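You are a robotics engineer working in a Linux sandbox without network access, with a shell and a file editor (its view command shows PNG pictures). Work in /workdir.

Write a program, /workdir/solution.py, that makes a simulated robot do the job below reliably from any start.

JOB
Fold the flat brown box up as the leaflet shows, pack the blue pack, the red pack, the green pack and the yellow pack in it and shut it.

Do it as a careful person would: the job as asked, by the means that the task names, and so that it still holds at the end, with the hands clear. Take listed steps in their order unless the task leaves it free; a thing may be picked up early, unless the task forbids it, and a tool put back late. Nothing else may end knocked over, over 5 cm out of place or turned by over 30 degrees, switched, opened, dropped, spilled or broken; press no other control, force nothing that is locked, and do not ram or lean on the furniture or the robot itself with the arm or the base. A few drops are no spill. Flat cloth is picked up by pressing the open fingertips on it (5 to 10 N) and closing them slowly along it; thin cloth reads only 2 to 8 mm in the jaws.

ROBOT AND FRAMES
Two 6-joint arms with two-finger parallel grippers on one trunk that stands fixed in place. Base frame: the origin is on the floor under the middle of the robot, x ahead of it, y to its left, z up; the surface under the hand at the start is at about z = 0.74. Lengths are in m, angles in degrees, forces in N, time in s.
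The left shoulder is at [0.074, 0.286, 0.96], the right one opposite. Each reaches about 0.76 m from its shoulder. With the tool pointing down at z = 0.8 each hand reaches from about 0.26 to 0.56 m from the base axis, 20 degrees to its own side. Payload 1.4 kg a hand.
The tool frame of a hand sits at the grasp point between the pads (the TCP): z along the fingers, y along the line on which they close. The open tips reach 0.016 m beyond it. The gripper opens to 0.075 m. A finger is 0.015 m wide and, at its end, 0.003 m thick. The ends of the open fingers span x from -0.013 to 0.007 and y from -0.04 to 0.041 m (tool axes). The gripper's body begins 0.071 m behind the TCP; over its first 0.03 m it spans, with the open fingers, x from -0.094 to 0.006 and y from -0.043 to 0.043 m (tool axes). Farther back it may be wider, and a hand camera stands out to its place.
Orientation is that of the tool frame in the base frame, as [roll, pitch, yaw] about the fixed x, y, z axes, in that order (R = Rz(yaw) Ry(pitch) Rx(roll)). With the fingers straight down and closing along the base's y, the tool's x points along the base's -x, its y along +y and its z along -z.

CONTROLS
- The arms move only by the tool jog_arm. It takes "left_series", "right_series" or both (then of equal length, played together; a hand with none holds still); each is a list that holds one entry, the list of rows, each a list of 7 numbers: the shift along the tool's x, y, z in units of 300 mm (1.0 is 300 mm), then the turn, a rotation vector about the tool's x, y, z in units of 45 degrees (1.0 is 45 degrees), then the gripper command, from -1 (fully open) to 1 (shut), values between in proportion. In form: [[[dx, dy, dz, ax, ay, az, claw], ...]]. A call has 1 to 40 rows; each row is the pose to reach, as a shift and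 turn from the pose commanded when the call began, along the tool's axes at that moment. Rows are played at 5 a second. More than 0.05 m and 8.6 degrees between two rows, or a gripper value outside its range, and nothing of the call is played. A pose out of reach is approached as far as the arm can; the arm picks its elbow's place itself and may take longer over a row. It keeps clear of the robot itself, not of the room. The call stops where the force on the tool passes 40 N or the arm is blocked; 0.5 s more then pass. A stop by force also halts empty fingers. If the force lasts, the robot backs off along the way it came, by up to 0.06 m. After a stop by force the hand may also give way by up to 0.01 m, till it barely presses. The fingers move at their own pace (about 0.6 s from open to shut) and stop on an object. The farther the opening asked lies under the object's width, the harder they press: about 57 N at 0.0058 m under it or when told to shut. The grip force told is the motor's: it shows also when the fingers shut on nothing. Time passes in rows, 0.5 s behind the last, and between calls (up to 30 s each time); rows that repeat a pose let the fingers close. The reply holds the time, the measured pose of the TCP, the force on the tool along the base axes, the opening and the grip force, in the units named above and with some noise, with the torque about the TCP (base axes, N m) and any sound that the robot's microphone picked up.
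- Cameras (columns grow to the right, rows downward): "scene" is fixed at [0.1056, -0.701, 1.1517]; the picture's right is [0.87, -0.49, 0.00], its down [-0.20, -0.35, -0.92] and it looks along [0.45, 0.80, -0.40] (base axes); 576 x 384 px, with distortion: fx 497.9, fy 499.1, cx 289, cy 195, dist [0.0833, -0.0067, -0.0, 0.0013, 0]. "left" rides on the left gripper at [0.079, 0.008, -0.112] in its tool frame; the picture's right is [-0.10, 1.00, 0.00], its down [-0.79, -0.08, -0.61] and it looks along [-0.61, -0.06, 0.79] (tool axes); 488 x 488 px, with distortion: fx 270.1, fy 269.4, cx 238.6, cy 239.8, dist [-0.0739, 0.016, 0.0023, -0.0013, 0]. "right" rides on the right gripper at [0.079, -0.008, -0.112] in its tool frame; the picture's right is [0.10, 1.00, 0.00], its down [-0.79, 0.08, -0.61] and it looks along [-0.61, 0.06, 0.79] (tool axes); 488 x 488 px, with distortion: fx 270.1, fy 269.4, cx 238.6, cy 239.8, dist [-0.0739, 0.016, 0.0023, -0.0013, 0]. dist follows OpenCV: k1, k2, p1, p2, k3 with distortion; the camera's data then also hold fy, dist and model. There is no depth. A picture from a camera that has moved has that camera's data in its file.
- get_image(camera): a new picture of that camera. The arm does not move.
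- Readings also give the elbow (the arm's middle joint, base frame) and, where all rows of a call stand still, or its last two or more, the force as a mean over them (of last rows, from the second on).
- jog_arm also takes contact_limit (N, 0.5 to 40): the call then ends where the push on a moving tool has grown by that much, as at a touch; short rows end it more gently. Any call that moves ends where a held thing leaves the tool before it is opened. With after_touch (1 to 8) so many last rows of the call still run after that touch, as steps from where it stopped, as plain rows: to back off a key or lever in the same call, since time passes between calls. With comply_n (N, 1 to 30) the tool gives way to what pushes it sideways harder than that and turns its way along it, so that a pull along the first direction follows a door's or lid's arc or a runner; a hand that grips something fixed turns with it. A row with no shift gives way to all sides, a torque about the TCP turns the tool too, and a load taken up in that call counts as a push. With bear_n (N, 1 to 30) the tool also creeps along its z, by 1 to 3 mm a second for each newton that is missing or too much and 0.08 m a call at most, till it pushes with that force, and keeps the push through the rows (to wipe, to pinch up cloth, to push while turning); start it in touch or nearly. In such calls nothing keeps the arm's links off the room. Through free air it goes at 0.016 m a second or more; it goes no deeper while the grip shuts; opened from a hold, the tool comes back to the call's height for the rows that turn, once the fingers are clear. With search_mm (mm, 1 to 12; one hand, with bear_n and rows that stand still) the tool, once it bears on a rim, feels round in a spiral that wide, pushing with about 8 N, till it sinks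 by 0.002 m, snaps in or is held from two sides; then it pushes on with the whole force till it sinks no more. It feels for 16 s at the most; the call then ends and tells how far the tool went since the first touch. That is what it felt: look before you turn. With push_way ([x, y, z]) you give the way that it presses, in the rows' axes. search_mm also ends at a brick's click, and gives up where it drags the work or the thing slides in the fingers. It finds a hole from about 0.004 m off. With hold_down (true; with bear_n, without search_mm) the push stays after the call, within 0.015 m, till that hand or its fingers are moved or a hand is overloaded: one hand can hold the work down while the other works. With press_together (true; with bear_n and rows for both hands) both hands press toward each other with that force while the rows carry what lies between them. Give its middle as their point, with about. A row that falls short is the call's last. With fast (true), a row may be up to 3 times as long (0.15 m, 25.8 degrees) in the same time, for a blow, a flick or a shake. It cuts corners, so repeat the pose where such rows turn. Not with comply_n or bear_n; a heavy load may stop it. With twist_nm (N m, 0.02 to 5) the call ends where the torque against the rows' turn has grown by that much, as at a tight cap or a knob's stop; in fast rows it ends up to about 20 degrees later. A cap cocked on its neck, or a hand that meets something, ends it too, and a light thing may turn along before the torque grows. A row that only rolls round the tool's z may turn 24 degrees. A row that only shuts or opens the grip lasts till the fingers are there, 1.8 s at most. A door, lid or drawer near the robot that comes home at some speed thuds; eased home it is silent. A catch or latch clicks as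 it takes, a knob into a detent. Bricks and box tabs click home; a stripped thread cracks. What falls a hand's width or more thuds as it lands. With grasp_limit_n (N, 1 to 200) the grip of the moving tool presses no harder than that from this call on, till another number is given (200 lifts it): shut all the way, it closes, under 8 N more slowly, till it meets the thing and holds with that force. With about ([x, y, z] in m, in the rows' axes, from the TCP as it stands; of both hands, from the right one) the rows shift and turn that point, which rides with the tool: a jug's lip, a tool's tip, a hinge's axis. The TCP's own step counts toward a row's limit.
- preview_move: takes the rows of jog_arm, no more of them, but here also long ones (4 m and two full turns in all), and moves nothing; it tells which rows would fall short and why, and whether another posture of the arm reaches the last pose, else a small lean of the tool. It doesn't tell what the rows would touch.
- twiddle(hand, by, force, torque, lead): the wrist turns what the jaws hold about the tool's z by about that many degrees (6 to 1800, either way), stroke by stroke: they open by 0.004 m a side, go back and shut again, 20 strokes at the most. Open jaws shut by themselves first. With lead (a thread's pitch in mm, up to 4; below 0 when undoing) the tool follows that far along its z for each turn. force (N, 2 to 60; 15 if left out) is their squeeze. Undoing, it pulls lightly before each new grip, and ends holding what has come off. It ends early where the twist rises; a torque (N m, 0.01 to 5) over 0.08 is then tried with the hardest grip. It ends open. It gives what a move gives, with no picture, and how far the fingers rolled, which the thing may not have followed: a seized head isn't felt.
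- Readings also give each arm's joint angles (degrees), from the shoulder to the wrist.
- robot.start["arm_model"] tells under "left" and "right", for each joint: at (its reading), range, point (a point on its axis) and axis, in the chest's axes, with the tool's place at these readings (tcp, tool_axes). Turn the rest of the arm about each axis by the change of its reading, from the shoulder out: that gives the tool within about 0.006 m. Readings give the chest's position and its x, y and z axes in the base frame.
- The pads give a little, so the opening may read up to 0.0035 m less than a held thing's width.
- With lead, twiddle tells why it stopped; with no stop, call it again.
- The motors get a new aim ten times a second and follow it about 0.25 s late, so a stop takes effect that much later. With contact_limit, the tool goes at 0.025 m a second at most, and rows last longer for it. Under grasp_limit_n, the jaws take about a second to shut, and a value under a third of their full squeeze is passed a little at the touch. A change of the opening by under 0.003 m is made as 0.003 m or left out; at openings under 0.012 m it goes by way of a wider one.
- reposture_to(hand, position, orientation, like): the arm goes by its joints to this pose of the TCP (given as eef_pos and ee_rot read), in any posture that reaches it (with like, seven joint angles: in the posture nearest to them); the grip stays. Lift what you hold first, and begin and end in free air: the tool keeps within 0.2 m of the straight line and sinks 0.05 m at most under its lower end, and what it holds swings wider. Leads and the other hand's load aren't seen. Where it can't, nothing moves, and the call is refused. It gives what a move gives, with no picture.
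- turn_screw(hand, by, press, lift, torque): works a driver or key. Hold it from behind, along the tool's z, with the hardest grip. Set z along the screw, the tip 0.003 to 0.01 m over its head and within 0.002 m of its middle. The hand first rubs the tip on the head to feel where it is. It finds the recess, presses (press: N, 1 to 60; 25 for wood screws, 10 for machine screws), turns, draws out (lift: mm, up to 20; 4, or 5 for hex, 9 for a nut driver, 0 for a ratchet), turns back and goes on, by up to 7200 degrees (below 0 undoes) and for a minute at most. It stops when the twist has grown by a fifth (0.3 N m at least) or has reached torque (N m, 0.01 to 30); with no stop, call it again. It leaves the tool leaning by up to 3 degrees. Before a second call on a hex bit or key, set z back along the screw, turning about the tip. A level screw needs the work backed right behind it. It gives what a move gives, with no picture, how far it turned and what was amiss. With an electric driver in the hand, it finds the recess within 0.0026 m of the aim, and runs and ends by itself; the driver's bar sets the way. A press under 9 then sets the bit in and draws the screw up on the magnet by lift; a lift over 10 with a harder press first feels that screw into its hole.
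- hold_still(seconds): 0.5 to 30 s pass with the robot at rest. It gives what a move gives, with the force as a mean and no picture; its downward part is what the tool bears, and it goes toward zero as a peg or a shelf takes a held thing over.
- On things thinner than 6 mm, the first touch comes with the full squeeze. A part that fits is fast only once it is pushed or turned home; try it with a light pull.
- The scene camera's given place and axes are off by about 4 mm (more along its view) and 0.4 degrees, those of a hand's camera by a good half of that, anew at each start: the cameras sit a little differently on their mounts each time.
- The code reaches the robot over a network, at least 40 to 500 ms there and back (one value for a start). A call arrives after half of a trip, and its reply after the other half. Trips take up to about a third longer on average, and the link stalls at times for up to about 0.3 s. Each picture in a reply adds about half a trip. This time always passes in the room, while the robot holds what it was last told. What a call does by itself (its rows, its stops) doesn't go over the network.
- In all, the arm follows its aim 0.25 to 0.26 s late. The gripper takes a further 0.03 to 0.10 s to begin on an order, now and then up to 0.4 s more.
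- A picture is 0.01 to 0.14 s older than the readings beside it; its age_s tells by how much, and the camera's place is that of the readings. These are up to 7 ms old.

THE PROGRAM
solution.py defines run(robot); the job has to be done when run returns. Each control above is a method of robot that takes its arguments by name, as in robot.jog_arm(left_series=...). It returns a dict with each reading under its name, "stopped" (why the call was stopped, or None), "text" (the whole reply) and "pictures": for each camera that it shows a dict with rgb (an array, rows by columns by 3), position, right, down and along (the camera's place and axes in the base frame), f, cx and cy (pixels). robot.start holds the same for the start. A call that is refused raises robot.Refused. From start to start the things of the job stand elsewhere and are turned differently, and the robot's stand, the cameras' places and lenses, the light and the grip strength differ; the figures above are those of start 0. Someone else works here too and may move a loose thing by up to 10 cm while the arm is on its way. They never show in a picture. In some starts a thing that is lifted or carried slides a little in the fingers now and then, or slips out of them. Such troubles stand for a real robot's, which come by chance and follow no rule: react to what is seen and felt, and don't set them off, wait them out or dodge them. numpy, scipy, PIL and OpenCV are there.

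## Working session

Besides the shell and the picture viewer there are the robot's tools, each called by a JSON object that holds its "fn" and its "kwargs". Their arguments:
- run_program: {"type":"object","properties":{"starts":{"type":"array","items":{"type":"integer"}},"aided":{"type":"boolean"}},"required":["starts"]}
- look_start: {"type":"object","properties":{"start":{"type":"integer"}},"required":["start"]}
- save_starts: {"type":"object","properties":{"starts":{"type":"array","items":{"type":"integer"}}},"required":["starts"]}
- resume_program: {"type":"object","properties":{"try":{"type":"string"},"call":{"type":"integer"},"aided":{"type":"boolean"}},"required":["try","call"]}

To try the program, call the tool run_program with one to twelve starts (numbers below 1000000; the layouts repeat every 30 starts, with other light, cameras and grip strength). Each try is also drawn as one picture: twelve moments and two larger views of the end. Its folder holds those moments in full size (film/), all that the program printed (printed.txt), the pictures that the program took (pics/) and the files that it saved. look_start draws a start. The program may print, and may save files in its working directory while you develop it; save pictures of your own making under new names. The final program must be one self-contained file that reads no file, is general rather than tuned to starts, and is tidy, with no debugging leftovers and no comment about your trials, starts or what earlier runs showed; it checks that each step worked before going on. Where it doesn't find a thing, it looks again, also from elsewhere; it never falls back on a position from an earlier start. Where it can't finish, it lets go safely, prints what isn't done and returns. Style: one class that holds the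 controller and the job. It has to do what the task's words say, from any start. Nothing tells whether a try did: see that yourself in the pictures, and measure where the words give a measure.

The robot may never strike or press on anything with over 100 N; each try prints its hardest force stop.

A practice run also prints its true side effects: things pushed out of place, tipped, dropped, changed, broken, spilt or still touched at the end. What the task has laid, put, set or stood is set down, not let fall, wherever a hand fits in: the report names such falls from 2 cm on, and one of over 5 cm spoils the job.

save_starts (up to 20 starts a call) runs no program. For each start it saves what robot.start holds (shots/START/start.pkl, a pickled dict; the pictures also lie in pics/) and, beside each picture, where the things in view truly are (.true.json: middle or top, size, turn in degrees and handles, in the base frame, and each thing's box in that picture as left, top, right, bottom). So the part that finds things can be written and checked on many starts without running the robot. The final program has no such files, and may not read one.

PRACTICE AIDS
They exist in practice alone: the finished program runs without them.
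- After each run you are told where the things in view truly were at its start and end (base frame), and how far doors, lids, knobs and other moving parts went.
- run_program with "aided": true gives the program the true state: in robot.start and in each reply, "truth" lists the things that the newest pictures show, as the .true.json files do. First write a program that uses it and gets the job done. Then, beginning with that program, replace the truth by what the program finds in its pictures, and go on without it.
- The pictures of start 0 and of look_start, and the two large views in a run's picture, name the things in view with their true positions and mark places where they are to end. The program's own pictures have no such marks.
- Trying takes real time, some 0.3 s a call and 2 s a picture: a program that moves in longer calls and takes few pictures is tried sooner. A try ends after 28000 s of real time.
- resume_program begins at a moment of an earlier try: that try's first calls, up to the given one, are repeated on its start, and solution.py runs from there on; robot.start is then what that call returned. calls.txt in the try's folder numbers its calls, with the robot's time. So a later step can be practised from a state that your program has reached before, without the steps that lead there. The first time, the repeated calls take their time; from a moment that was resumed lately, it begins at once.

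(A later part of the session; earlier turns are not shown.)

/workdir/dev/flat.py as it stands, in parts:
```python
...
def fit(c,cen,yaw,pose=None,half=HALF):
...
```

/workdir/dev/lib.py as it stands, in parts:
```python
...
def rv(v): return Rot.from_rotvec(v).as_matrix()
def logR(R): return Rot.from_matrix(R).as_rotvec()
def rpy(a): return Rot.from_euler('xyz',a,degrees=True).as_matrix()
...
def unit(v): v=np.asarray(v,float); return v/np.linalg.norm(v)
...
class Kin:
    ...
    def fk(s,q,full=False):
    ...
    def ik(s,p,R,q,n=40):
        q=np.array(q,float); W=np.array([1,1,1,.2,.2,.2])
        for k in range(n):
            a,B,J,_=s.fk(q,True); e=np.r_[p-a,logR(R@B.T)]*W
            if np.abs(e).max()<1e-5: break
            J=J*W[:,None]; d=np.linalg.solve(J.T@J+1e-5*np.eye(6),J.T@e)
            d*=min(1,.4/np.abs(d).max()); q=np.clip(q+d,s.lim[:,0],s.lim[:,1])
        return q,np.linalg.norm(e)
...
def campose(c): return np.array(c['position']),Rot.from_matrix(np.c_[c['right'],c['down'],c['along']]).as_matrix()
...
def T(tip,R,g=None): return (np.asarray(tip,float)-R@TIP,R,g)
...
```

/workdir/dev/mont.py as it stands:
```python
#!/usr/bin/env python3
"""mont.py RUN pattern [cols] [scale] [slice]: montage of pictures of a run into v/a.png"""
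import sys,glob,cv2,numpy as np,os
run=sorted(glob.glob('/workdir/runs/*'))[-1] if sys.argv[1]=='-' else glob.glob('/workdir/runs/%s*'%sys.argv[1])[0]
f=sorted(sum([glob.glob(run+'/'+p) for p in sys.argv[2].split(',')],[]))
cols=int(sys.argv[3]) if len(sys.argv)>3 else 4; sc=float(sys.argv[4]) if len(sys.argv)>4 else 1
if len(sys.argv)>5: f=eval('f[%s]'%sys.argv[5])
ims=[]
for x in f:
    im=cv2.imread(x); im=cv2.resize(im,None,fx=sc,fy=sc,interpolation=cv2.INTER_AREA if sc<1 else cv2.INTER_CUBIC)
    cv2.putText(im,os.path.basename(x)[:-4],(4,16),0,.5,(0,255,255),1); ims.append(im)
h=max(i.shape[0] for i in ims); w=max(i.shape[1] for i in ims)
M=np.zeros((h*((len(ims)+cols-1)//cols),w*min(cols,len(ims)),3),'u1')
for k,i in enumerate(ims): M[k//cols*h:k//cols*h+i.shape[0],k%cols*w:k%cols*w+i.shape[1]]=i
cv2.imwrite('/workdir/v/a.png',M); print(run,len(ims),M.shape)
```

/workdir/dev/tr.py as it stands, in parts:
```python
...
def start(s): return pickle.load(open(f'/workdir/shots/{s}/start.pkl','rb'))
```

{"fn": "run_program", "kwargs": {"starts": [2,9], "aided": true}}

```text
start 2: the program ran to its end; ended at 126 s after 60 calls; force stops 0; side effects: none; picture: runs/027_start2/film.png
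truly, at the start (base frame, m): flat brown box middle [0.476, 0.093, 0.741], turned -10.0 degrees; blue pack middle [0.39, -0.184, 0.755], turned -106.0 degrees; flat brown box inside top [0.476, 0.094, 0.743], turned -10.0 degrees; red pack middle [0.357, -0.336, 0.754], turned -83.0 degrees; green pack middle [0.598, -0.235, 0.75], turned -100.0 degrees; yellow pack middle [0.592, -0.311, 0.749], turned -106.0 degrees; flat brown box left front ear middle [0.342, 0.015, 0.741], turned to -0.0 degrees (shut 90.0, open 0.0); flat brown box left side middle [0.359, 0.113, 0.741], turned to 0.0 degrees (shut 90.0, open 0.0); flat brown box left back ear middle [0.375, 0.207, 0.741], turned to 0.0 degrees (shut 90.0, open 0.0); flat brown box front wall middle [0.46, -0.003, 0.741], turned to -0.0 degrees (shut 90.0, open 0.0); flat brown box wall top middle [0.455, -0.028, 0.741], turned to -0.0 degrees (shut 90.0, open 0.0); flat brown box inner wall middle [0.451, -0.053, 0.741], turned to 0.0 degrees (shut 90.0, open 0.0); flat brown box back wall middle [0.492, 0.188, 0.741], turned to -0.0 degrees (shut 90.0, open 0.0); flat brown box left lid wing middle [0.401, 0.299, 0.741], turned to 0.0 degrees (shut 90.0, open 0.0); flat brown box right front ear middle [0.577, -0.025, 0.741], turned to -0.0 degrees (shut 90.0, open 0.0); flat brown box right side middle [0.593, 0.072, 0.741], turned to 0.0 degrees (shut 90.0, open 0.0)
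truly, at the end (base frame, m): flat brown box middle [0.476, 0.093, 0.741], turned -10.0 degrees; blue pack middle [0.39, -0.184, 0.755], turned -106.0 degrees; flat brown box inside top [0.476, 0.094, 0.743], turned -10.0 degrees; red pack middle [0.357, -0.336, 0.754], turned -83.0 degrees; green pack middle [0.598, -0.235, 0.75], turned -100.0 degrees; yellow pack middle [0.592, -0.311, 0.749], turned -106.0 degrees; flat brown box right side middle [0.593, 0.072, 0.741], turned to 0.0 degrees (shut 90.0, open 0.0); flat brown box front wall middle [0.46, -0.003, 0.741], turned to -0.0 degrees (shut 90.0, open 0.0); flat brown box right front ear middle [0.577, -0.025, 0.741], turned to -0.0 degrees (shut 90.0, open 0.0); flat brown box wall top middle [0.455, -0.028, 0.741], turned to -0.0 degrees (shut 90.0, open 0.0); flat brown box inner wall middle [0.451, -0.053, 0.741], turned to 0.0 degrees (shut 90.0, open 0.0); flat brown box back wall middle [0.492, 0.188, 0.741], turned to -0.0 degrees (shut 90.0, open 0.0); flat brown box right back ear middle [0.609, 0.167, 0.741], turned to 0.0 degrees (shut 90.0, open 0.0); flat brown box left side middle [0.359, 0.113, 0.741], turned to 0.0 degrees (shut 90.0, open 0.0); flat brown box left lid wing middle [0.401, 0.299, 0.741], turned to 0.0 degrees (shut 90.0, open 0.0); flat brown box left front ear middle [0.342, 0.015, 0.741], turned to -0.0 degrees (shut 90.0, open 0.0)
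truly, parts that move: flat brown box left front ear turns from 90 (shut) to 0 (open) degrees: -0 at the start, -0 to -0 on the way, -0 at the end; flat brown box left side turns from 90 (shut) to 0 (open) degrees: 0 at the start, 0 to 0 on the way, 0 at the end; flat brown box left back ear turns from 90 (shut) to 0 (open) degrees: 0 at the start, 0 to 0 on the way, 0 at the end; flat brown box front wall turns from 90 (shut) to 0 (open) degrees: -0 at the start, -0 to -0 on the way, -0 at the end; flat brown box wall top turns from 90 (shut) to 0 (open) degrees: -0 at the start, -0 to -0 on the way, -0 at the end; flat brown box inner wall turns from 90 (shut) to 0 (open) degrees: 0 at the start, 0 to 0 on the way, 0 at the end; flat brown box back wall turns from 90 (shut) to 0 (open) degrees: -0 at the start, -0 to -0 on the way, -0 at the end; flat brown box left lid wing turns from 90 (shut) to 0 (open) degrees: 0 at the start, 0 to 0 on the way, 0 at the end

start 9: the program ran to its end; ended at 128 s after 60 calls; force stops 0; side effects: none; picture: runs/027_start9/film.png
truly, at the start (base frame, m): flat brown box middle [0.475, 0.093, 0.741], turned 9.0 degrees; blue pack middle [0.586, -0.176, 0.755], turned 123.0 degrees; flat brown box inside top [0.474, 0.095, 0.743], turned 9.0 degrees; red pack middle [0.44, -0.226, 0.754], turned -90.0 degrees; green pack middle [0.595, -0.289, 0.75], turned -20.0 degrees; yellow pack middle [0.75, -0.247, 0.749], turned 48.0 degrees; flat brown box left side middle [0.357, 0.075, 0.741], turned to 0.0 degrees (shut 90.0, open 0.0); flat brown box left back ear middle [0.342, 0.17, 0.741], turned to 0.0 degrees (shut 90.0, open 0.0); flat brown box left front ear middle [0.373, -0.024, 0.741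], turned to -0.0 degrees (shut 90.0, open 0.0); flat brown box back wall middle [0.46, 0.189, 0.741], turned to -0.0 degrees (shut 90.0, open 0.0); flat brown box front wall middle [0.49, -0.003, 0.741], turned to -0.0 degrees (shut 90.0, open 0.0); flat brown box left lid wing middle [0.337, 0.265, 0.741], turned to 0.0 degrees (shut 90.0, open 0.0); flat brown box wall top middle [0.494, -0.028, 0.741], turned to -0.0 degrees (shut 90.0, open 0.0); flat brown box inner wall middle [0.498, -0.053, 0.741], turned to 0.0 degrees (shut 90.0, open 0.0); flat brown box lid middle [0.445, 0.279, 0.741], turned to -0.0 degrees (shut 90.0, open 0.0); flat brown box right side middle [0.592, 0.112, 0.741], turned to 0.0 degrees (shut 90.0, open 0.0)
truly, at the end (base frame, m): flat brown box middle [0.475, 0.093, 0.741], turned 9.0 degrees; blue pack middle [0.586, -0.176, 0.755], turned 123.0 degrees; flat brown box inside top [0.474, 0.095, 0.743], turned 9.0 degrees; red pack middle [0.44, -0.226, 0.754], turned -90.0 degrees; green pack middle [0.595, -0.289, 0.75], turned -20.0 degrees; yellow pack middle [0.75, -0.247, 0.749], turned 48.0 degrees; flat brown box left front ear middle [0.373, -0.024, 0.741], turned to -0.0 degrees (shut 90.0, open 0.0); flat brown box wall top middle [0.494, -0.028, 0.741], turned to -0.0 degrees (shut 90.0, open 0.0); flat brown box front wall middle [0.49, -0.003, 0.741], turned to -0.0 degrees (shut 90.0, open 0.0); flat brown box inner wall middle [0.498, -0.053, 0.741], turned to 0.0 degrees (shut 90.0, open 0.0); flat brown box left side middle [0.357, 0.075, 0.741], turned to 0.0 degrees (shut 90.0, open 0.0); flat brown box left lid wing middle [0.337, 0.265, 0.741], turned to 0.0 degrees (shut 90.0, open 0.0); flat brown box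 lid flap middle [0.432, 0.365, 0.741], turned to 0.0 degrees (shut 90.0, open 0.0); flat brown box right front ear middle [0.608, 0.013, 0.741], turned to -0.0 degrees (shut 90.0, open 0.0); flat brown box lid middle [0.445, 0.279, 0.741], turned to -0.0 degrees (shut 90.0, open 0.0); flat brown box left back ear middle [0.342, 0.17, 0.741], turned to 0.0 degrees (shut 90.0, open 0.0)
truly, parts that move: flat brown box left side turns from 90 (shut) to 0 (open) degrees: 0 at the start, 0 to 0 on the way, 0 at the end; flat brown box left back ear turns from 90 (shut) to 0 (open) degrees: 0 at the start, 0 to 0 on the way, 0 at the end; flat brown box left front ear turns from 90 (shut) to 0 (open) degrees: -0 at the start, -0 to -0 on the way, -0 at the end; flat brown box back wall turns from 90 (shut) to 0 (open) degrees: -0 at the start, -0 to -0 on the way, -0 at the end; flat brown box front wall turns from 90 (shut) to 0 (open) degrees: -0 at the start, -0 to -0 on the way, -0 at the end; flat brown box left lid wing turns from 90 (shut) to 0 (open) degrees: 0 at the start, 0 to 0 on the way, 0 at the end; flat brown box wall top turns from 90 (shut) to 0 (open) degrees: -0 at the start, -0 to -0 on the way, -0 at the end; flat brown box inner wall turns from 90 (shut) to 0 (open) degrees: 0 at the start, 0 to 0 on the way, 0 at the end
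```

```bash
cd /workdir/dev; cat > cal1.py <<'E'
from flat import *; from tr import *
import sys
D={}
for run,s,cen,yaw in (('027_start2',2,[.476,.093],-10),('027_start9',9,[.475,.093],9)):
    L=pickle.load(open('/workdir/runs/%s/log.pkl'%run,'rb')); st=start(s)
    t=[t for t in L[0]['r']['truth'] if t['name']=='flat brown box'][0]; cen=t['centre'][:2]; yaw=t['yaw']; print(cen,yaw)
    for i,e in enumerate(L):
        if e['kind']=='pic' and e['cam']!='scene':
            h=e['cam']; c=e['r']['pictures'][h]; pose,n,r,C=fit(c,cen,yaw); p0,R0=campose(c)
            pose,n,r,C=fit(c,cen,yaw,pose)
            tp=np.array(e['read'][h+'_eef_pos']); tt=pose[0]+pose[1]@R0.T@(tp-p0)
            k=Kin(st['arm_model'][h],np.array(st['chest position'])); q=np.radians(np.array(e['read'][h+'_joint angles'])[IDX])
            qc,_=k.ik(*e['cmd'][h],q); pf,Rf=k.fk(q)
            print(h[0],e['n'],n,round(r,2),'tcp err',np.round((tt-tp)*1e3,1),'rot',np.degrees(logR(pose[1]@R0.T)).round(1),'sd',(np.sqrt(np.diag(C))[:3]*1e3).round(1),np.degrees(q).round(),'lag',np.degrees(qc-q).round(1),'fk',np.round((pf-tp)*1e3,1))
            D.setdefault((s,h),[]).append(dict(pose=pose,C=C,n=n,r=r,q=q,qc=qc,cam=(p0,R0),tp=tp,tR=rpy(e['read'][h+'_ee_rot']),k=k))
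pickle.dump(D,open('cal1.pkl','wb'))
E
python3 cal1.py; python3 mont.py 027_start2 'pics/*left.png' 5 .6
```

```text
[0.476, 0.093] -10.0
l 4 150 0.31 tcp err [ 5.8 -4.1  1.9] rot [ 1.6 -1.8  0.6] sd [0.7 0.3 0.3] [ 13.  47.  78.  52. 104. -43.] lag [-0.1  1.2 -0.9 -0.5  0.7 -0.6] fk [ 0.  -0.   0.3]
l 6 171 0.28 tcp err [ 5.  -0.6 -0.4] rot [ 1.9 -1.7  0.9] sd [0.7 0.4 0.6] [ 13.  34.  96.  46.  86. -46.] lag [ 0.5 -1.5  0.8 -0.7 -0.7 -0.6] fk [ 0.1 -0.1  0.5]
l 8 152 0.16 tcp err [ 0.5 10.2 -5.5] rot [ 0.9 -0.9  0.6] sd [1.7 1.7 2. ] [ 22.  27. 105.  41.  70.  79.] lag [ 0.5 -1.6  0.8 -0.6 -0.9  0.8] fk [-0.2  0.1 -0.3]
l 10 144 0.15 tcp err [ 0.5  6.1 -8.9] rot [ 1.8 -1.9 -0.7] sd [0.6 1.1 0.4] [11. 45. 85. 71. 70. 37.] lag [-0.2  1.3 -0.7  0.5  0.6 -0.6] fk [0.4 0.4 0.4]
l 12 243 0.24 tcp err [ 5.4  1.5 -2. ] rot [ 1.2 -2.4  0.6] sd [0.4 0.6 0.4] [ 24.  33.  88.  60.  97. -19.] lag [ 0.5 -1.7  1.1 -0.6  0.7 -0.7] fk [ 0.5  0.1 -0.2]
l 14 236 0.22 tcp err [5.  0.8 2.6] rot [ 0.4 -2.5  1.2] sd [0.2 0.6 0.8] [ 34.  14. 129.  17. 111. -24.] lag [ 0.4 -1.2  0.9 -0.9  0.9 -0.6] fk [ 0.4 -0.4  0.5]
l 16 154 0.25 tcp err [ 5.9  2.2 -6.1] rot [ 1.5 -2.7  0.9] sd [0.5 1.2 1.1] [35. 33. 97. 41. 80. 11.] lag [ 0.2  1.1 -0.7  0.3 -0.9  0.8] fk [ 0.1 -0.   0.3]
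l 18 118 0.24 tcp err [ 0.4 -8.   2.5] rot [ 1.5 -2.2  1.2] sd [1.8 1.6 0.7] [ 26.  45.  80.  45.  87. -87.] lag [-0.4  1.2  0.4 -0.9  0.7 -0.6] fk [ 0.1 -0.4  0. ]
l 20 124 0.25 tcp err [-1.8 -5.1  1.6] rot [ 0.3 -3.2  0.5] sd [1.6 0.7 0.6] [ 24.  30. 111.  23. 107. -89.] lag [-0.4 -1.6  0.9 -0.9  0.7 -0.9] fk [ 0.3 -0.4  0.3]
l 22 145 0.11 tcp err [1.3 4.8 2. ] rot [ 0.9 -1.8  0.8] sd [0.4 2.7 1.8] [ 33.  27. 107.  41. 107.  87.] lag [ 0.3 -1.5  0.7 -0.4 -0.8  0.8] fk [-0.4 -0.  -0.3]
l 24 162 0.2 tcp err [-0.   3.3 -4.3] rot [ 1.6 -0.6  0.3] sd [1.4 0.7 0.5] [ 3. 49. 70. 59. 72. 52.] lag [-0.1  2.  -2.5  1.6 -0.9 -0.8] fk [ 0.2  0.1 -0.2]
l 26 176 0.16 tcp err [ 4.4  1.  -0.8] rot [ 1.3 -1.5  1.2] sd [0.4 0.4 0.6] [ 10.  32. 104.  32.  79. -33.] lag [ 0.5 -1.6  0.9 -0.7  0.5 -0.7] fk [-0.1  0.   0.3]
l 28 187 0.18 tcp err [ 1.1  8.6 -3.5] rot [ 0.7 -2.   0.6] sd [0.6 0.6 1.4] [ 38.  22. 108.  44.  92.  88.] lag [ 0.2 -1.3 -1.4  0.8  0.6  0.7] fk [-0.3 -0.2 -0.1]
l 30 121 0.32 tcp err [  0.3 -10.1   5.2] rot [ 3.  -3.4  0.2] sd [0.8 2.  1.4] [ 38.  24. 118.  30.  99. -76.] lag [-0.5 -1.5  0.6 -0.4  0.5 -0.6] fk [-0.4 -0.  -0.4]
r 34 245 0.16 tcp err [-4.8 16.7 -3.1] rot [ 3.2 -3.2  0.5] sd [0.2 0.5 0.4] [47. 52. 68. 49. 87. 55.] lag [ 0.2  1.4 -1.2  0.6  0.6  0.7] fk [-0.4 -0.3 -0.3]
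r 36 127 0.22 tcp err [ 2.  13.1 -8.7] rot [ 2.8 -3.7  0.5] sd [0.7 1.1 0.9] [42. 66. 38. 76. 76. 97.] lag [-0.4  1.4 -1.2  0.5 -0.9  0.7] fk [-0.2  0.1 -0.2]
r 38 134 0.25 tcp err [-3.7 11.6 -7.3] rot [ 4.4 -3.1  0.6] sd [0.6 2.1 0.6] [41. 61. 53. 66. 71. 85.] lag [-0.1 -1.5  0.4 -0.3 -1.  -0.5] fk [-0.3 -0.   0.3]
r 40 228 0.17 tcp err [-4.4 13.3  3.5] rot [ 2.9 -3.3  0.6] sd [0.3 0.6 0.6] [ 46.  46.  81.  33.  81. 100.] lag [ 0.2 -1.4  0.6 -0.8  0.7  0.5] fk [ 0.4 -0.2 -0.4]
r 42 172 0.18 tcp err [-9.3 14.7 -3.1] rot [ 3.  -2.5  0.6] sd [0.6 0.7 1.1] [ 53.  59.  50.  56.  84. -22.] lag [ 0.5 -2.   1.6 -1.1  0.7 -0.4] fk [ 0.7 -0.4  0.2]
r 44 112 0.21 tcp err [-9.5 16.6 -5.5] rot [ 2.7 -2.1  0.6] sd [3.  1.5 1.1] [ 56.  57.  51.  67.  93. -77.] lag [ 0.4 -1.7  0.4 -0.4  0.7 -0.6] fk [ 0.3 -0.7 -0.2]
r 46 247 0.21 tcp err [-4.  16.1  3.7] rot [ 2.8 -3.3  0.6] sd [0.2 0.6 0.4] [48. 39. 97. 19. 87. 82.] lag [ 0.4 -1.6  0.8 -0.8  1.   0.9] fk [-0.6  0.2 -0.3]
r 48 171 0.21 tcp err [-6.  15.5 -0.3] rot [ 3.  -3.6  0.8] sd [0.3 0.7 0.7] [42. 44. 82. 44. 77. 86.] lag [-0.4  1.3 -1.2  0.8 -1.2  0.5] fk [-0.  -0.2 -0.3]
r 50 182 0.42 tcp err [-3.3 11.7  3. ] rot [ 2.7 -3.8  0.2] sd [0.5 0.6 0.7] [44. 63. 52. 34. 79. 81.] lag [ 0.4  1.9 -2.  -0.3  0.6 -0.7] fk [-0.4 -0.2  0.2]
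r 52 140 0.15 tcp err [-9.1  9.6  4.6] rot [ 2.8 -2.   0.7] sd [1.1 1.2 1.6] [ 60.  45.  95.   7. 100. -82.] lag [ 0.5 -1.7  0.6 -0.6  1.  -0.6] fk [ 0.3 -0.2 -0.3]
r 54 232 0.16 tcp err [-12.1  16.1  -5.9] rot [ 3.2 -2.4  0.9] sd [0.8 0.8 0.8] [ 54.  55.  46.  70. 100. -30.] lag [-0.4  1.3 -1.2  0.5 -0.9  0.6] fk [-0.3  0.  -0.3]
r 56 176 0.26 tcp err [-11.2  18.2  -6.6] rot [ 2.8 -2.   0.2] sd [0.4 0.8 1.1] [ 58.  42.  80.  55. 102. -31.] lag [ 0.4 -1.4  0.6 -0.4  0.9  0. ] fk [0.4 0.2 0.4]
r 58 189 0.17 tcp err [-6.9 13.8 -2.2] rot [ 3.  -2.2  0.7] sd [1.4 0.5 0.4] [ 44.  46.  71.  59.  99. -82.] lag [-0.3  1.2 -1.1  0.7 -0.9 -0.7] fk [ 0.2 -0.1  0. ]
r 60 186 0.27 tcp err [-6.7 12.1  1.2] rot [ 2.4 -2.9  0.9] sd [0.6 0.5 0.5] [ 41.  58.  58.  42.  91. -92.] lag [-0.2  1.3 -1.2 -1.  -0.5 -0.3] fk [ 0.4 -0.3  0.4]
[0.475, 0.093] 9.0
l 4 168 0.2 tcp err [-0.8 -2.1 -0.4] rot [-0.3  0.2  2. ] sd [0.9 0.4 0.5] [ 15.  36.  99.  44. 104. -40.] lag [-0.1  1.   0.7 -0.8  0.8 -0.6] fk [ 0.4 -0.2  0.2]
l 6 110 0.21 tcp err [-2.3  1.1 -1.5] rot [0.1 0.4 2.5] sd [1.3 0.5 1.2] [ 18.  26. 107.  42.  87. -41.] lag [ 0.5 -1.4  0.9 -0.8 -0.6 -0.5] fk [-0.2 -0.3 -0.3]
l 8 171 0.21 tcp err [ 2.1  6.2 -3.4] rot [0.8 1.5 2.1] sd [0.8 0.9 0.7] [25. 32. 97. 43. 70. 83.] lag [ 0.5 -1.7  1.  -1.1 -0.8  1. ] fk [-0.1  0.  -0.4]
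l 10 185 0.32 tcp err [ 5.6 -0.2 -1.8] rot [1.3 0.8 2.3] sd [0.5 0.9 0.3] [17. 44. 87. 68. 68. 44.] lag [-0.2  1.1 -0.8  0.8  0.6 -0.6] fk [ 0.4  0.1 -0.3]
l 12 184 0.26 tcp err [ 1.1 -0.3 -1.5] rot [-0.2  0.3  2.1] sd [0.5 0.7 1.1] [ 16.  14. 116.  44.  96.  36.] lag [-0.5 -1.3  1.  -0.8  0.6 -0.8] fk [0.4 0.2 0.1]
l 14 102 0.24 tcp err [-1.3  0.3 -4. ] rot [ 0.1 -0.7  2.5] sd [1.6 0.9 1.7] [ 30.  31.  92.  59.  97. -14.] lag [ 0.3  1.  -1.   0.6  0.7 -0.8] fk [ 0.1 -0.3 -0.3]
l 16 188 0.28 tcp err [ 0.7  2.  -4.2] rot [-0.7  0.1  2. ] sd [0.3 0.6 0.9] [ 42.  15. 127.  21. 114. -15.] lag [ 0.6 -1.   0.9 -1.2  1.1 -0.3] fk [ 0.1 -0.  -0.1]
l 18 113 0.23 tcp err [-3.3  4.6 -0.7] rot [-0.1  1.2  2.2] sd [1.  1.5 0.6] [ 26.  42.  86.  43.  87. -87.] lag [-0.5  1.2 -1.   0.9 -0.6 -0.8] fk [ 0.2 -0.2  0.2]
l 20 111 0.23 tcp err [-1.   2.5 -3. ] rot [-0.6  0.6  2.3] sd [1.7 0.6 0.5] [ 27.  23. 121.  21. 108. -85.] lag [ 0.5 -1.   0.5 -0.8  1.   0.5] fk [ 0.2 -0.2  0.1]
l 22 117 0.12 tcp err [ 2.7  4.6 -0.7] rot [0.  0.4 2.3] sd [0.7 1.5 1.3] [ 37.  31. 101.  45. 107.  92.] lag [ 0.3 -1.4  0.7 -0.8 -0.7  0.4] fk [-0.5  0.1 -0.4]
l 24 141 0.19 tcp err [ 3.   0.5 -0.6] rot [0.4 1.4 2.6] sd [2.  0.6 0.7] [ 3. 42. 82. 53. 73. 52.] lag [ 0.   1.2 -1.2  1.1 -1.1 -0.8] fk [0.2 0.5 0. ]
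l 26 172 0.28 tcp err [-1.2  0.6 -0.8] rot [-0.3  1.2  2.5] sd [0.5 0.6 0.6] [ 14.  25. 115.  27.  80. -29.] lag [ 0.4 -1.4  0.7 -0.9  0.5 -0.8] fk [-0.1 -0.1 -0.1]
l 28 137 0.21 tcp err [3.3 6.1 2.6] rot [0.7 1.7 2.2] sd [1.1 0.9 2.7] [41. 31. 93. 49. 92. 91.] lag [ 0.3  0.9 -1.1  0.8  0.6  0.8] fk [-0.3  0.  -0.3]
l 30 99 0.22 tcp err [-1.5 -1.5  1.3] rot [1.8 0.8 1.7] sd [1.  2.4 2. ] [ 43.  26. 115.  33. 100. -70.] lag [-0.2 -1.   0.5 -0.6  0.6 -0.8] fk [ 0.1 -0.6  0.4]
r 34 130 0.26 tcp err [2.5 7.3 9.8] rot [-1.1 -0.9 -1. ] sd [1.1 0.5 1.5] [ 51.  25. 115.  19.  90. -81.] lag [ 0.2  1.1 -1.3 -0.8 -0.6 -0.8] fk [-0.5 -0.4 -0.4]
r 36 137 0.21 tcp err [ 3.5  2.5 -6.8] rot [-0.2 -2.4 -0.7] sd [0.3 0.7 0.5] [44. 47. 78. 44. 86. 51.] lag [-0.5  1.1  0.5 -0.5 -0.7  0.7] fk [-0.3  0.5 -0.3]
r 38 80 0.22 tcp err [ 0.1 -2.9 -7.6] rot [ 0.5 -2.  -0.2] sd [1.3 1.3 1. ] [39. 58. 53. 70. 76. 95.] lag [-0.4  1.5 -1.1  0.7 -0.8  0.7] fk [-0.   0.2 -0.1]
r 40 54 0.48 tcp err [ 31.5 -21.2  45.5] rot [-3.9 11.6 -1. ] sd [5.2 6.5 2.5] [38. 55. 64. 62. 71. 82.] lag [-0.3 -1.5  0.3 -0.3 -0.9 -0.9] fk [ 0.3 -0.5 -0.1]
r 42 161 0.19 tcp err [ 3.5  5.8 -5.8] rot [ 0.1 -1.8 -1.2] sd [0.8 0.8 0.9] [53. 62. 42. 58. 94. -2.] lag [ 0.5 -1.7  0.4 -0.7  0.7 -0.7] fk [ 0.2 -0.1 -0.3]
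r 44 96 0.21 tcp err [ -0.3   5.2 -19.7] rot [-0.5 -4.5 -1.6] sd [1.4 2.3 4.1] [44. 40. 91. 30. 80. 98.] lag [-0.4 -1.7  0.9 -1.2 -0.7  0.6] fk [ 0.4  0.1 -0.1]
r 46 138 0.13 tcp err [ 3.2  5.1 -5.1] rot [ 0.1 -1.6 -0.9] sd [1.1 1.8 1.4] [ 51.  49.  67.  48.  84. -24.] lag [ 0.3 -1.5  0.1 -0.3  0.6 -0.5] fk [-0.4  0.2 -0.6]
r 48 91 0.21 tcp err [-1.2  5.5 -9.4] rot [ 1.1 -1.  -1.3] sd [2.5 2.8 2.7] [ 54.  51.  64.  62.  93. -79.] lag [ 0.4 -1.9  1.   0.4  0.6 -0.8] fk [ 0.2 -0.6 -0.7]
r 50 156 0.26 tcp err [ 4.3 -1.5 -5.4] rot [-0.1 -1.8 -1. ] sd [0.2 0.8 0.8] [ 44.  34. 106.  15.  86.  78.] lag [ 0.3 -1.5  0.5 -0.7  0.5  0.8] fk [-0.4 -0.1 -0.4]
r 52 156 0.27 tcp err [-0.4  8.6 -3.1] rot [ 0.2 -1.8 -1.2] sd [0.5 0.5 1.4] [ 50.  28. 108.  29.  91. -66.] lag [ 0.3 -1.8  1.  -0.8  0.6 -0.8] fk [ 0.  -0.  -0.1]
r 54 59 0.22 tcp err [ 1.1 -0.5 -8.7] rot [-0.1 -1.8 -0.8] sd [0.6 1.7 0.9] [38. 42. 88. 43. 76. 81.] lag [-0.3 -1.7  0.8 -0.9 -0.6  0.9] fk [ 0.2  0.2 -0.1]
r 56 140 0.17 tcp err [ 6.1 -1.1 -5.6] rot [ 0.  -1.1 -0.9] sd [1.6 0.7 0.8] [46. 54. 69. 26. 79. 83.] lag [ 0.4  1.5 -1.1 -1.1  0.9 -0.4] fk [ 0.5 -0.2 -0.1]
r 58 156 0.21 tcp err [5.  7.4 0.8] rot [-0.5 -0.5 -0.6] sd [1.  0.4 1. ] [ 45.  48.  78.  56.  94. -62.] lag [ 0.4 -1.6  0.5 -0.4  0.7 -0.7] fk [ 0.2 -0.1 -0.1]
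r 60 208 0.25 tcp err [5.3 7.8 2.5] rot [ 0.1  0.1 -0.7] sd [1.6 0.5 0.8] [ 47.  32. 100.  29. 105. -77.] lag [ 0.5 -1.2  0.4 -0.6  0.9 -0.6] fk [0.2 0.1 0.3]
/workdir/runs/027_start2 15 (879, 1465, 3)
```

View /workdir/v/a.png

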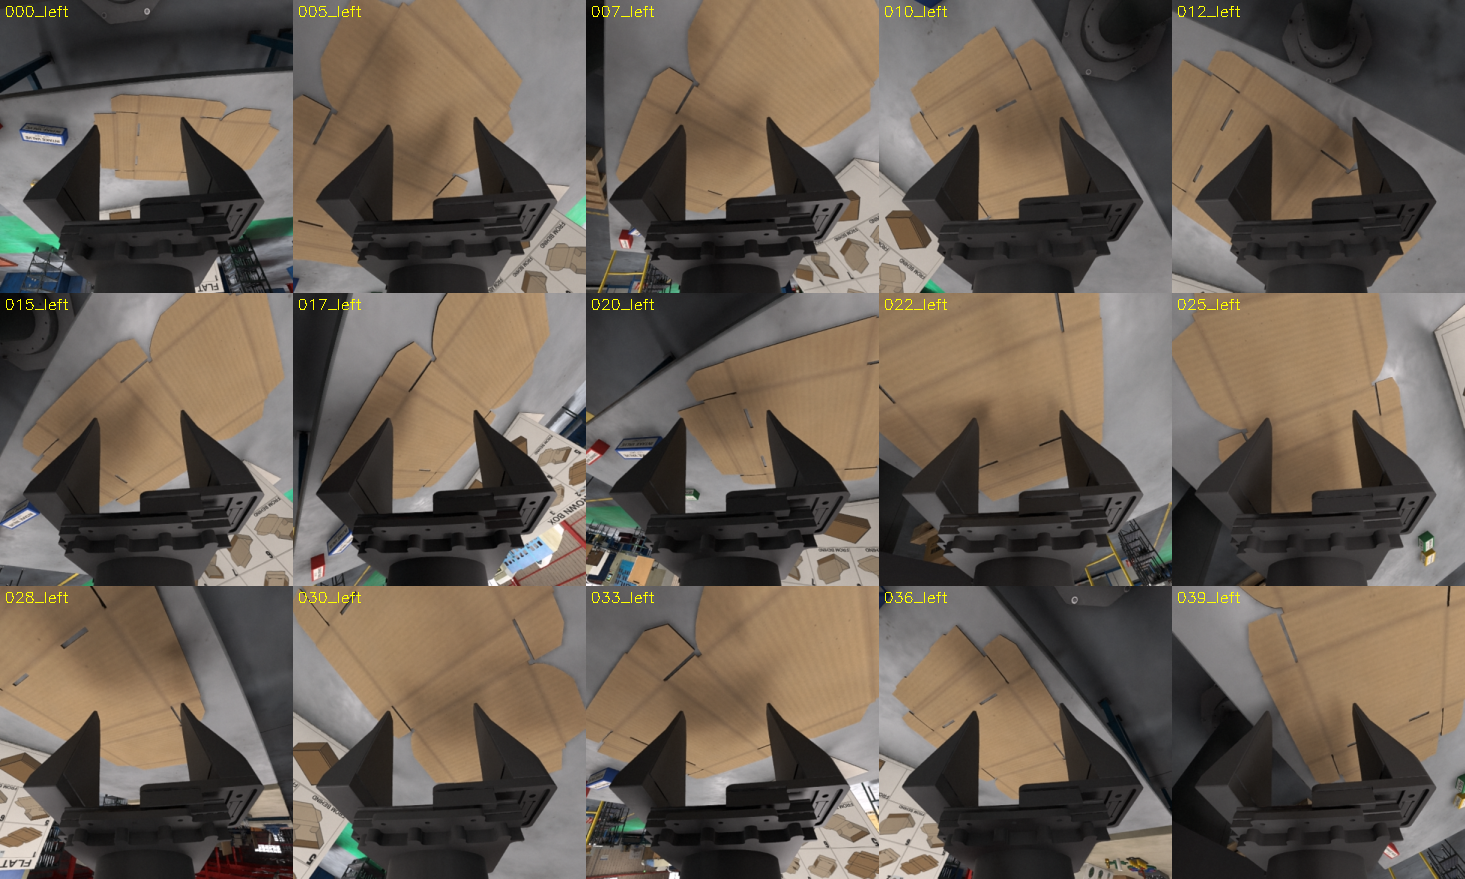

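```bash
cd /workdir/dev; cat > cal2.py <<'E'
from lib import *
from scipy.optimize import least_squares
D=pickle.load(open('cal1.pkl','rb'))
def grav(k,q):
    p,R,J,P=k.fk(q,True); A=J[3:].T
    pts=[((P[1]+P[2])/2,1.2,2),((P[2]+P[3])/2,1.0,3),(P[4],.5,5),(p-R[:,2]*.09,.9,6)]
    t=np.zeros(6)
    for c,m,n in pts:
        for i in range(n): t[i]+=A[i]@np.cross(c-P[i],[0,0,-9.81*m])
    return t
def model(e,x,opts):
    k=e['k']; q=e['q']; dq=x[:6].copy()
    if 'g' in opts: dq+=x[12:18]*e['g']
    if 'l' in opts: dq+=x[18:24]*np.clip((e['qc']-q)/FR,-1,1)
    if 's' in opts: dq+=x[24:30]*np.tanh(e['g']/.05)
    p0,R0=k.fk(q); p1,R1=k.fk(q+dq); dR=R1@R0.T
    tp=e['tp']+p1-p0; tR=dR@e['tR']; cp=e['tR'].T@(e['cam'][0]-e['tp'])+x[6:9]; cR=rv(x[9:12])@e['tR'].T@e['cam'][1]
    P,R=tp+tR@cp,tR@cR
    if 'b' in opts: Q=rv(x[33:36]); P=Q@(P-k.pt[0])+k.pt[0]+x[30:33]; R=Q@R
    return P,R,tp,tR
for key,E in D.items():
    E=[e for e in E if e['n']>100]
    for e in E: e['g']=grav(e['k'],e['q']); e['W']=np.linalg.cholesky(np.linalg.inv(e['C']*.25+np.diag([.0003]*3+[.001]*3)**2)).T
    for opts in ('','g','l','gl','gs','glb'):
        def res(x):
            r=[]
            for e in E:
                P,R,_,_=model(e,x,opts); r.append(e['W']@np.r_[e['pose'][0]-P,logR(e['pose'][1]@R.T)])
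            return np.r_[np.concatenate(r),x/np.r_[[.04]*6,[.002]*3,[.005]*3,[.01]*6,[.01]*12,[.004]*3,[.01]*3]]
        o=least_squares(res,np.zeros(36),loss='soft_l1'); x=o.x
        te=[];re=[]
        for e in E:
            P,R,tp,tR=model(e,x,opts); dR=e['pose'][1]@R.T; te.append(e['pose'][0]+dR@(tp-P)-tp); re.append(logR(dR))
        print(key,opts.ljust(4),'cost %.0f'%o.cost,'tip rms',(np.sqrt(np.mean(np.square(te),0))*1e3).round(1),'rot',np.degrees(np.sqrt(np.mean(np.square(re),0))).round(2),'off',np.degrees(x[:6]).round(1),'cam',(x[6:9]*1e3).round(1),np.degrees(x[9:12]).round(1))
        if opts in('gl','gs'): print('      g',np.degrees(x[12:18]).round(2),'l',np.degrees(x[18:24]).round(2),'s',np.degrees(x[24:30]).round(2))
    print('grav',np.mean([e['g'] for e in E],0).round(2),np.std([e['g'] for e in E],0).round(2))
E
time python3 cal2.py
```

```text
(2, 'left')      cost 159 tip rms [1.  2.7 1.8] rot [0.79 0.45 0.24] off [ 0.6 -1.3  2.  -2.1  1.9  1. ] cam [-5.1  2.9  1.6] [-0.3  0.  -0.1]
(2, 'left') g    cost 150 tip rms [0.9 2.6 1.8] rot [0.82 0.42 0.22] off [ 0.6 -1.2  0.7 -2.1  2.   1. ] cam [-4.9  2.9  2.3] [-0.3  0.3 -0.1]
(2, 'left') l    cost 132 tip rms [0.9 2.1 1.8] rot [0.77 0.45 0.19] off [ 0.7 -1.3  2.1 -2.2  2.   1. ] cam [-4.8  2.8  1.6] [-0.2  0.1 -0.1]
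(2, 'left') gl   cost 122 tip rms [0.8 2.1 1.8] rot [0.77 0.43 0.19] off [ 0.7 -1.1  0.5 -2.2  2.   1. ] cam [-4.6  2.8  2.1] [-0.2  0.2 -0.1]
      g [ 0.   -0.03  0.38  0.17  0.25 -0.37] l [-0.23 -0.05 -0.09 -0.07 -0.06 -0.08] s [0. 0. 0. 0. 0. 0.]
(2, 'left') gs   cost 147 tip rms [1.  2.8 1.8] rot [0.8  0.39 0.22] off [ 0.6 -1.2  0.7 -2.2  2.   1. ] cam [-4.7  2.8  2.2] [-0.3  0.3 -0.1]
      g [-0.   -0.02  0.33  0.07  0.03 -0.41] l [-0.  0. -0. -0.  0.  0.] s [ 0.   -0.07  0.04  0.04  0.3   0.06]
(2, 'left') glb  cost 98 tip rms [0.7 2.1 1.9] rot [0.68 0.36 0.18] off [ 0.6 -1.6  1.1 -1.1  2.   1. ] cam [-4.7  2.8  0.2] [-0.3  0.4 -0.1]
grav [ 0.    8.46  4.29  0.16 -0.03  0.01] [0.   1.19 0.29 0.31 0.38 0.07]
(2, 'right')      cost 312 tip rms [2.5 3.9 1.8] rot [0.69 0.33 0.22] off [ 1.7 -1.9  4.5 -6.6  0.7  1. ] cam [-0.9  2.5  1.3] [-0.5 -0.1 -0.1]
(2, 'right') g    cost 287 tip rms [1.9 3.8 1.5] rot [0.81 0.31 0.2 ] off [ 1.7 -3.2  3.8 -6.1  0.6  1. ] cam [-0.4  2.6  3.5] [-0.4  0.1 -0.1]
(2, 'right') l    cost 298 tip rms [2.4 3.8 2. ] rot [0.56 0.33 0.2 ] off [ 1.7 -1.7  4.5 -6.9  0.6  1. ] cam [-0.1  2.4 -0.6] [-0.5 -0.  -0.1]
(2, 'right') gl   cost 268 tip rms [1.8 3.6 1.9] rot [0.73 0.31 0.18] off [ 1.7 -2.4  2.6 -6.2  0.5  1. ] cam [-0.   2.4  1.4] [-0.4  0.1 -0.1]
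      g [ 0.    0.03  0.38 -0.91  0.85 -0.1 ] l [-0.02 -0.28 -0.42 -0.3   0.17 -0.02] s [0. 0. 0. 0. 0. 0.]
(2, 'right') gs   cost 284 tip rms [1.9 4.  1.5] rot [0.8 0.3 0.2] off [ 1.7 -3.4  3.7 -5.9  0.6  1. ] cam [-0.5  2.7  4.3] [-0.4 -0.1 -0.1]
      g [ 0.    0.11  0.19 -0.45  1.18 -0.39] l [ 0. -0. -0. -0.  0.  0.] s [-0.   -0.12  0.12 -0.24 -0.35  0.09]
(2, 'right') glb  cost 123 tip rms [2.2 1.5 1.3] rot [0.46 0.23 0.14] off [-0.3 -1.6  2.1 -2.8 -0.4 -0.8] cam [-0.2  2.1 -1.7] [-0.2 -0.1 -0.1]
grav [ 0.   11.01  4.92  0.45  0.06 -0.  ] [0.   0.87 0.28 0.34 0.42 0.11]
(9, 'left')      cost 136 tip rms [1.4 1.8 1.8] rot [0.17 0.44 0.19] off [-0.4  0.3 -0.4  0.9  0.   2. ] cam [-1.3 -0.2  1.6] [-0.  -0.3 -0. ]
(9, 'left') g    cost 116 tip rms [0.9 1.6 1.8] rot [0.14 0.39 0.22] off [-0.5  0.4 -1.4  0.8 -0.   2. ] cam [-1.1 -0.5  1.4] [-0.1 -0.  -0. ]
(9, 'left') l    cost 113 tip rms [1.4 1.6 1.6] rot [0.18 0.44 0.16] off [-0.3  0.4 -0.4  0.7  0.   1.9] cam [-1.7 -0.1  0.4] [-0.1 -0.2 -0. ]
(9, 'left') gl   cost 92 tip rms [1.1 1.3 1.8] rot [0.14 0.35 0.17] off [-0.4  0.  -1.1  0.7 -0.   1.9] cam [-1.6 -0.5  0.8] [-0.1  0.  -0. ]
      g [-0.    0.03  0.17  0.8   0.47 -0.98] l [-0.14  0.05  0.33  0.35 -0.13 -0.19] s [0. 0. 0. 0. 0. 0.]
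(9, 'left') gs   cost 111 tip rms [1.  1.6 1.8] rot [0.12 0.37 0.21] off [-0.5  0.2 -1.2  0.9 -0.   2. ] cam [-1.1 -0.7  2.1] [-0.  -0.2 -0. ]
      g [-0.   -0.01  0.19  0.23  0.82  0.04] l [ 0. -0. -0.  0. -0. -0.] s [ 0.    0.01 -0.07  0.12 -0.24 -0.13]
(9, 'left') glb  cost 65 tip rms [0.8 0.7 1.9] rot [0.14 0.39 0.18] off [ 0.  -2.  -0.1  0.9 -0.1  2.3] cam [-1.1 -0.3 -1.7] [ 0.  0. -0.]
grav [0.   8.11 4.25 0.14 0.01 0.02] [0.   1.17 0.33 0.29 0.37 0.07]
(9, 'right')      cost 134 tip rms [2.3 1.8 4.2] rot [0.35 0.69 0.32] off [ 0.8  0.6  0.2 -1.8  2.   1.2] cam [-2.2 -2.7  0.3] [-0.4 -0.3  0.1]
(9, 'right') g    cost 126 tip rms [2.3 1.4 4. ] rot [0.42 0.72 0.27] off [ 0.8  0.6 -0.4 -1.6  1.9  1.2] cam [-2.8 -2.9 -0.5] [-0.2 -0.3  0.1]
(9, 'right') l    cost 117 tip rms [2.2 1.2 3.8] rot [0.48 0.71 0.33] off [ 0.9  1.   0.2 -1.8  1.9  1.2] cam [-2.4 -3.  -2.3] [-0.3 -0.4  0.1]
(9, 'right') gl   cost 104 tip rms [2.2 1.2 3.5] rot [0.53 0.76 0.34] off [ 1.   0.3 -1.3 -2.   2.   1.3] cam [-3.2 -2.9 -0.3] [-0.2 -0.5  0.1]
      g [ 0.    0.02  0.41 -0.81 -0.2  -0.07] l [-0.15 -0.13  0.06 -0.36  0.05 -0.05] s [0. 0. 0. 0. 0. 0.]
(9, 'right') gs   cost 125 tip rms [2.3 1.5 4. ] rot [0.41 0.66 0.24] off [ 0.8  0.5 -0.4 -1.5  1.9  1.2] cam [-2.5 -2.8 -0.4] [-0.3 -0.4  0.1]
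      g [ 0.    0.02  0.13 -0.52  0.33 -0.31] l [ 0. -0.  0.  0.  0. -0.] s [-0.    0.03 -0.02 -0.02 -0.2   0.16]
(9, 'right') glb  cost 89 tip rms [2.4 0.7 3.8] rot [0.42 0.89 0.2 ] off [ 0.4 -0.1 -0.5 -1.2  1.2  0.9] cam [-3.9 -2.5 -0. ] [-0.1 -0.2  0.1]
grav [ 0.    9.83  4.73  0.49 -0.07 -0.  ] [0.   1.4  0.31 0.29 0.35 0.12]
real	0m49.808s
user	0m49.920s
sys	0m0.052s
```

```bash
cd /workdir/dev; cat > cal3.py <<'E'
from lib import *
from scipy.optimize import least_squares
exec(open('cal2.py').read().split('def model')[0])
def lin(e):
    k=e['k']; q=e['q']; p,R,J,P=k.fk(q,True); c=e['cam'][0]; tR=e['tR']
    def tw(v,w,at): return np.r_[v+np.cross(w,c-at),w]
    Z=np.zeros(3); B={}
    Jc=np.array([tw(J[:3,i],J[3:,i],p) for i in range(6)]).T
    B['o']=Jc*.04
    B['c']=np.array([tw(tR[:,i]*.002,Z,c) for i in range(3)]+[tw(Z,tR[:,i]*.004,c) for i in range(3)]).T
    B['b']=np.array([tw(np.eye(3)[i]*.01,Z,c) for i in range(3)]).T
    B['B']=np.array([tw(Z,np.eye(3)[i]*.02,P[0]) for i in range(3)]).T
    B['t']=np.array([tw(Z,np.eye(3)[i]*.04,p) for i in range(3)]).T
    B['T']=np.array([tw(Z,tR[:,i]*.02,p) for i in range(3)]).T
    B['g']=Jc*grav(k,q)*.005
    B['l']=Jc*np.clip((e['qc']-q)/FR,-1,1)*.003
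    B['s']=Jc*(q-np.radians([30,40,90,45,90,0]))*.02
    B['S']=np.c_[Jc*np.sin(2*q),Jc*np.cos(2*q)]*.01
    B['L']=np.array([tw(unit(P[i+1]-P[i])*.003,Z,c) for i in range(5)]).T
    B['x']=np.array([tw(Z,np.cross(J[3:,i],unit(P[min(i+1,5)]-P[i]+1e-9))*.01,P[i]) for i in range(5)]+[tw(Z,unit(P[i+1]-P[i])*.01,P[i]) for i in range(5)]).T
    return B
for key,E in D.items():
    E=[e for e in E if e['n']>100]; out=[]
    for e in E:
        e['B']=lin(e); e['W']=np.linalg.cholesky(np.linalg.inv(e['C']*.25+np.diag([.0003]*3+[.001]*3)**2)).T
        e['y']=np.r_[e['pose'][0]-e['cam'][0],logR(e['pose'][1]@e['cam'][1].T)]
    for opts in 'oc ocb ocB ocbB oct ocbt cbt ocg ocl ocs ocS ocL ocx ocbl ocbg ocbs ocbS ocblg ocblgsS ocblgsSxB'.split():
        A=np.array([e['W']@np.hstack([e['B'][o] for o in opts]) for e in E]); y=np.array([e['W']@e['y'] for e in E]); w=np.ones(len(E))
        for it in range(10):
            Hs=np.einsum('n,nij,nik->jk',w,A,A)+np.eye(A.shape[2]); x=np.linalg.solve(Hs,np.einsum('n,nij,ni->j',w,A,y)); r2=((y-A@x)**2).sum(1); w=1/(1+r2/12)
        out.append('%s %.0f'%(opts,(12*np.log1p(r2/12)).sum()+x@x+np.linalg.slogdet(Hs)[1]))
        if opts=='ocb': print(key,r2.round(),np.degrees(x[:6]*.04).round(1),(x[6:9]*2).round(1),(x[12:]*10).round(1))
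    print(key,' | '.join(out))
E
time python3 cal3.py
```

```text
(2, 'left') [ 69.  14.  40. 135.  25.   9. 112.  32.  90.  13.  93.  43.   5. 196.] [ 0.6 -1.7  1.7 -1.4  2.   1. ] [-5.3  3.   1. ] [-0.1  0.1 -4.6]
(2, 'left') oc 348 | ocb 354 | ocB 351 | ocbB 351 | oct 356 | ocbt 355 | cbt 482 | ocg 352 | ocl 335 | ocs 360 | ocS 352 | ocL 344 | ocx 354 | ocbl 339 | ocbg 355 | ocbs 357 | ocbS 352 | ocblg 340 | ocblgsS 359 | ocblgsSxB 352
(2, 'right') [ 12. 356.  58.  27.  19.  40.   7. 166.  51.  53.  39.  50.  85. 133.] [-0.5  1.1 -1.2 -4.   0.  -1. ] [-0.2  2.6 -0.3] [-22.1   2.5  -2.1]
(2, 'right') oc 524 | ocb 374 | ocB 511 | ocbB 359 | oct 470 | ocbt 382 | cbt 508 | ocg 519 | ocl 528 | ocs 509 | ocS 507 | ocL 456 | ocx 517 | ocbl 360 | ocbg 373 | ocbs 384 | ocbS 387 | ocblg 353 | ocblgsS 378 | ocblgsSxB 375
(9, 'left') [ 42.  29.  69. 102.  57.  42.  12.  24.  16.  18.  35.  11.  45.] [-0.  -1.   1.   0.9  0.1  2.4] [-1.4 -0.1 -1.6] [ 6.6 -0.1 -5.6]
(9, 'left') oc 316 | ocb 292 | ocB 318 | ocbB 292 | oct 326 | ocbt 304 | cbt 370 | ocg 304 | ocl 305 | ocs 317 | ocS 314 | ocL 319 | ocx 322 | ocbl 289 | ocbg 275 | ocbs 280 | ocbS 277 | ocblg 271 | ocblgsS 286 | ocblgsSxB 301
(9, 'right') [303.  94.   7.   6.  27.  12.  45. 262. 186.] [-0.4  1.3 -0.9 -1.6  1.5  0.1] [-3.7 -1.6 -0.1] [-10.8   2.2  -0.7]
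(9, 'right') oc 286 | ocb 267 | ocB 277 | ocbB 260 | oct 273 | ocbt 272 | cbt 276 | ocg 287 | ocl 285 | ocs 282 | ocS 283 | ocL 276 | ocx 289 | ocbl 259 | ocbg 272 | ocbs 276 | ocbS 279 | ocblg 264 | ocblgsS 286 | ocblgsSxB 290
real	0m0.544s
user	0m0.653s
sys	0m0.039s
```

```bash
cd /workdir/dev; python3 -c "
import cv2,numpy as np
ims=[cv2.resize(cv2.imread(f'/workdir/shots/{s}/pics/000_scene.png'),None,fx=.55,fy=.55,interpolation=cv2.INTER_AREA) for s in range(30)]
for s,i in enumerate(ims): cv2.putText(i,str(s),(4,16),0,.5,(0,255,255),1)
cv2.imwrite('/workdir/v/a.png',np.vstack([np.hstack(ims[k:k+6]) for k in range(0,30,6)]))
a=cv2.imread('/workdir/runs/027_start2/pics/036_left.png')[30:250,30:330]; b=cv2.imread('/workdir/runs/027_start2/pics/028_left.png')[0:220,0:300]
cv2.imwrite('/workdir/v/b.png',cv2.resize(np.hstack([a,b]),None,fx=3,fy=3,interpolation=cv2.INTER_CUBIC))
"
```

```text
(no output)
```

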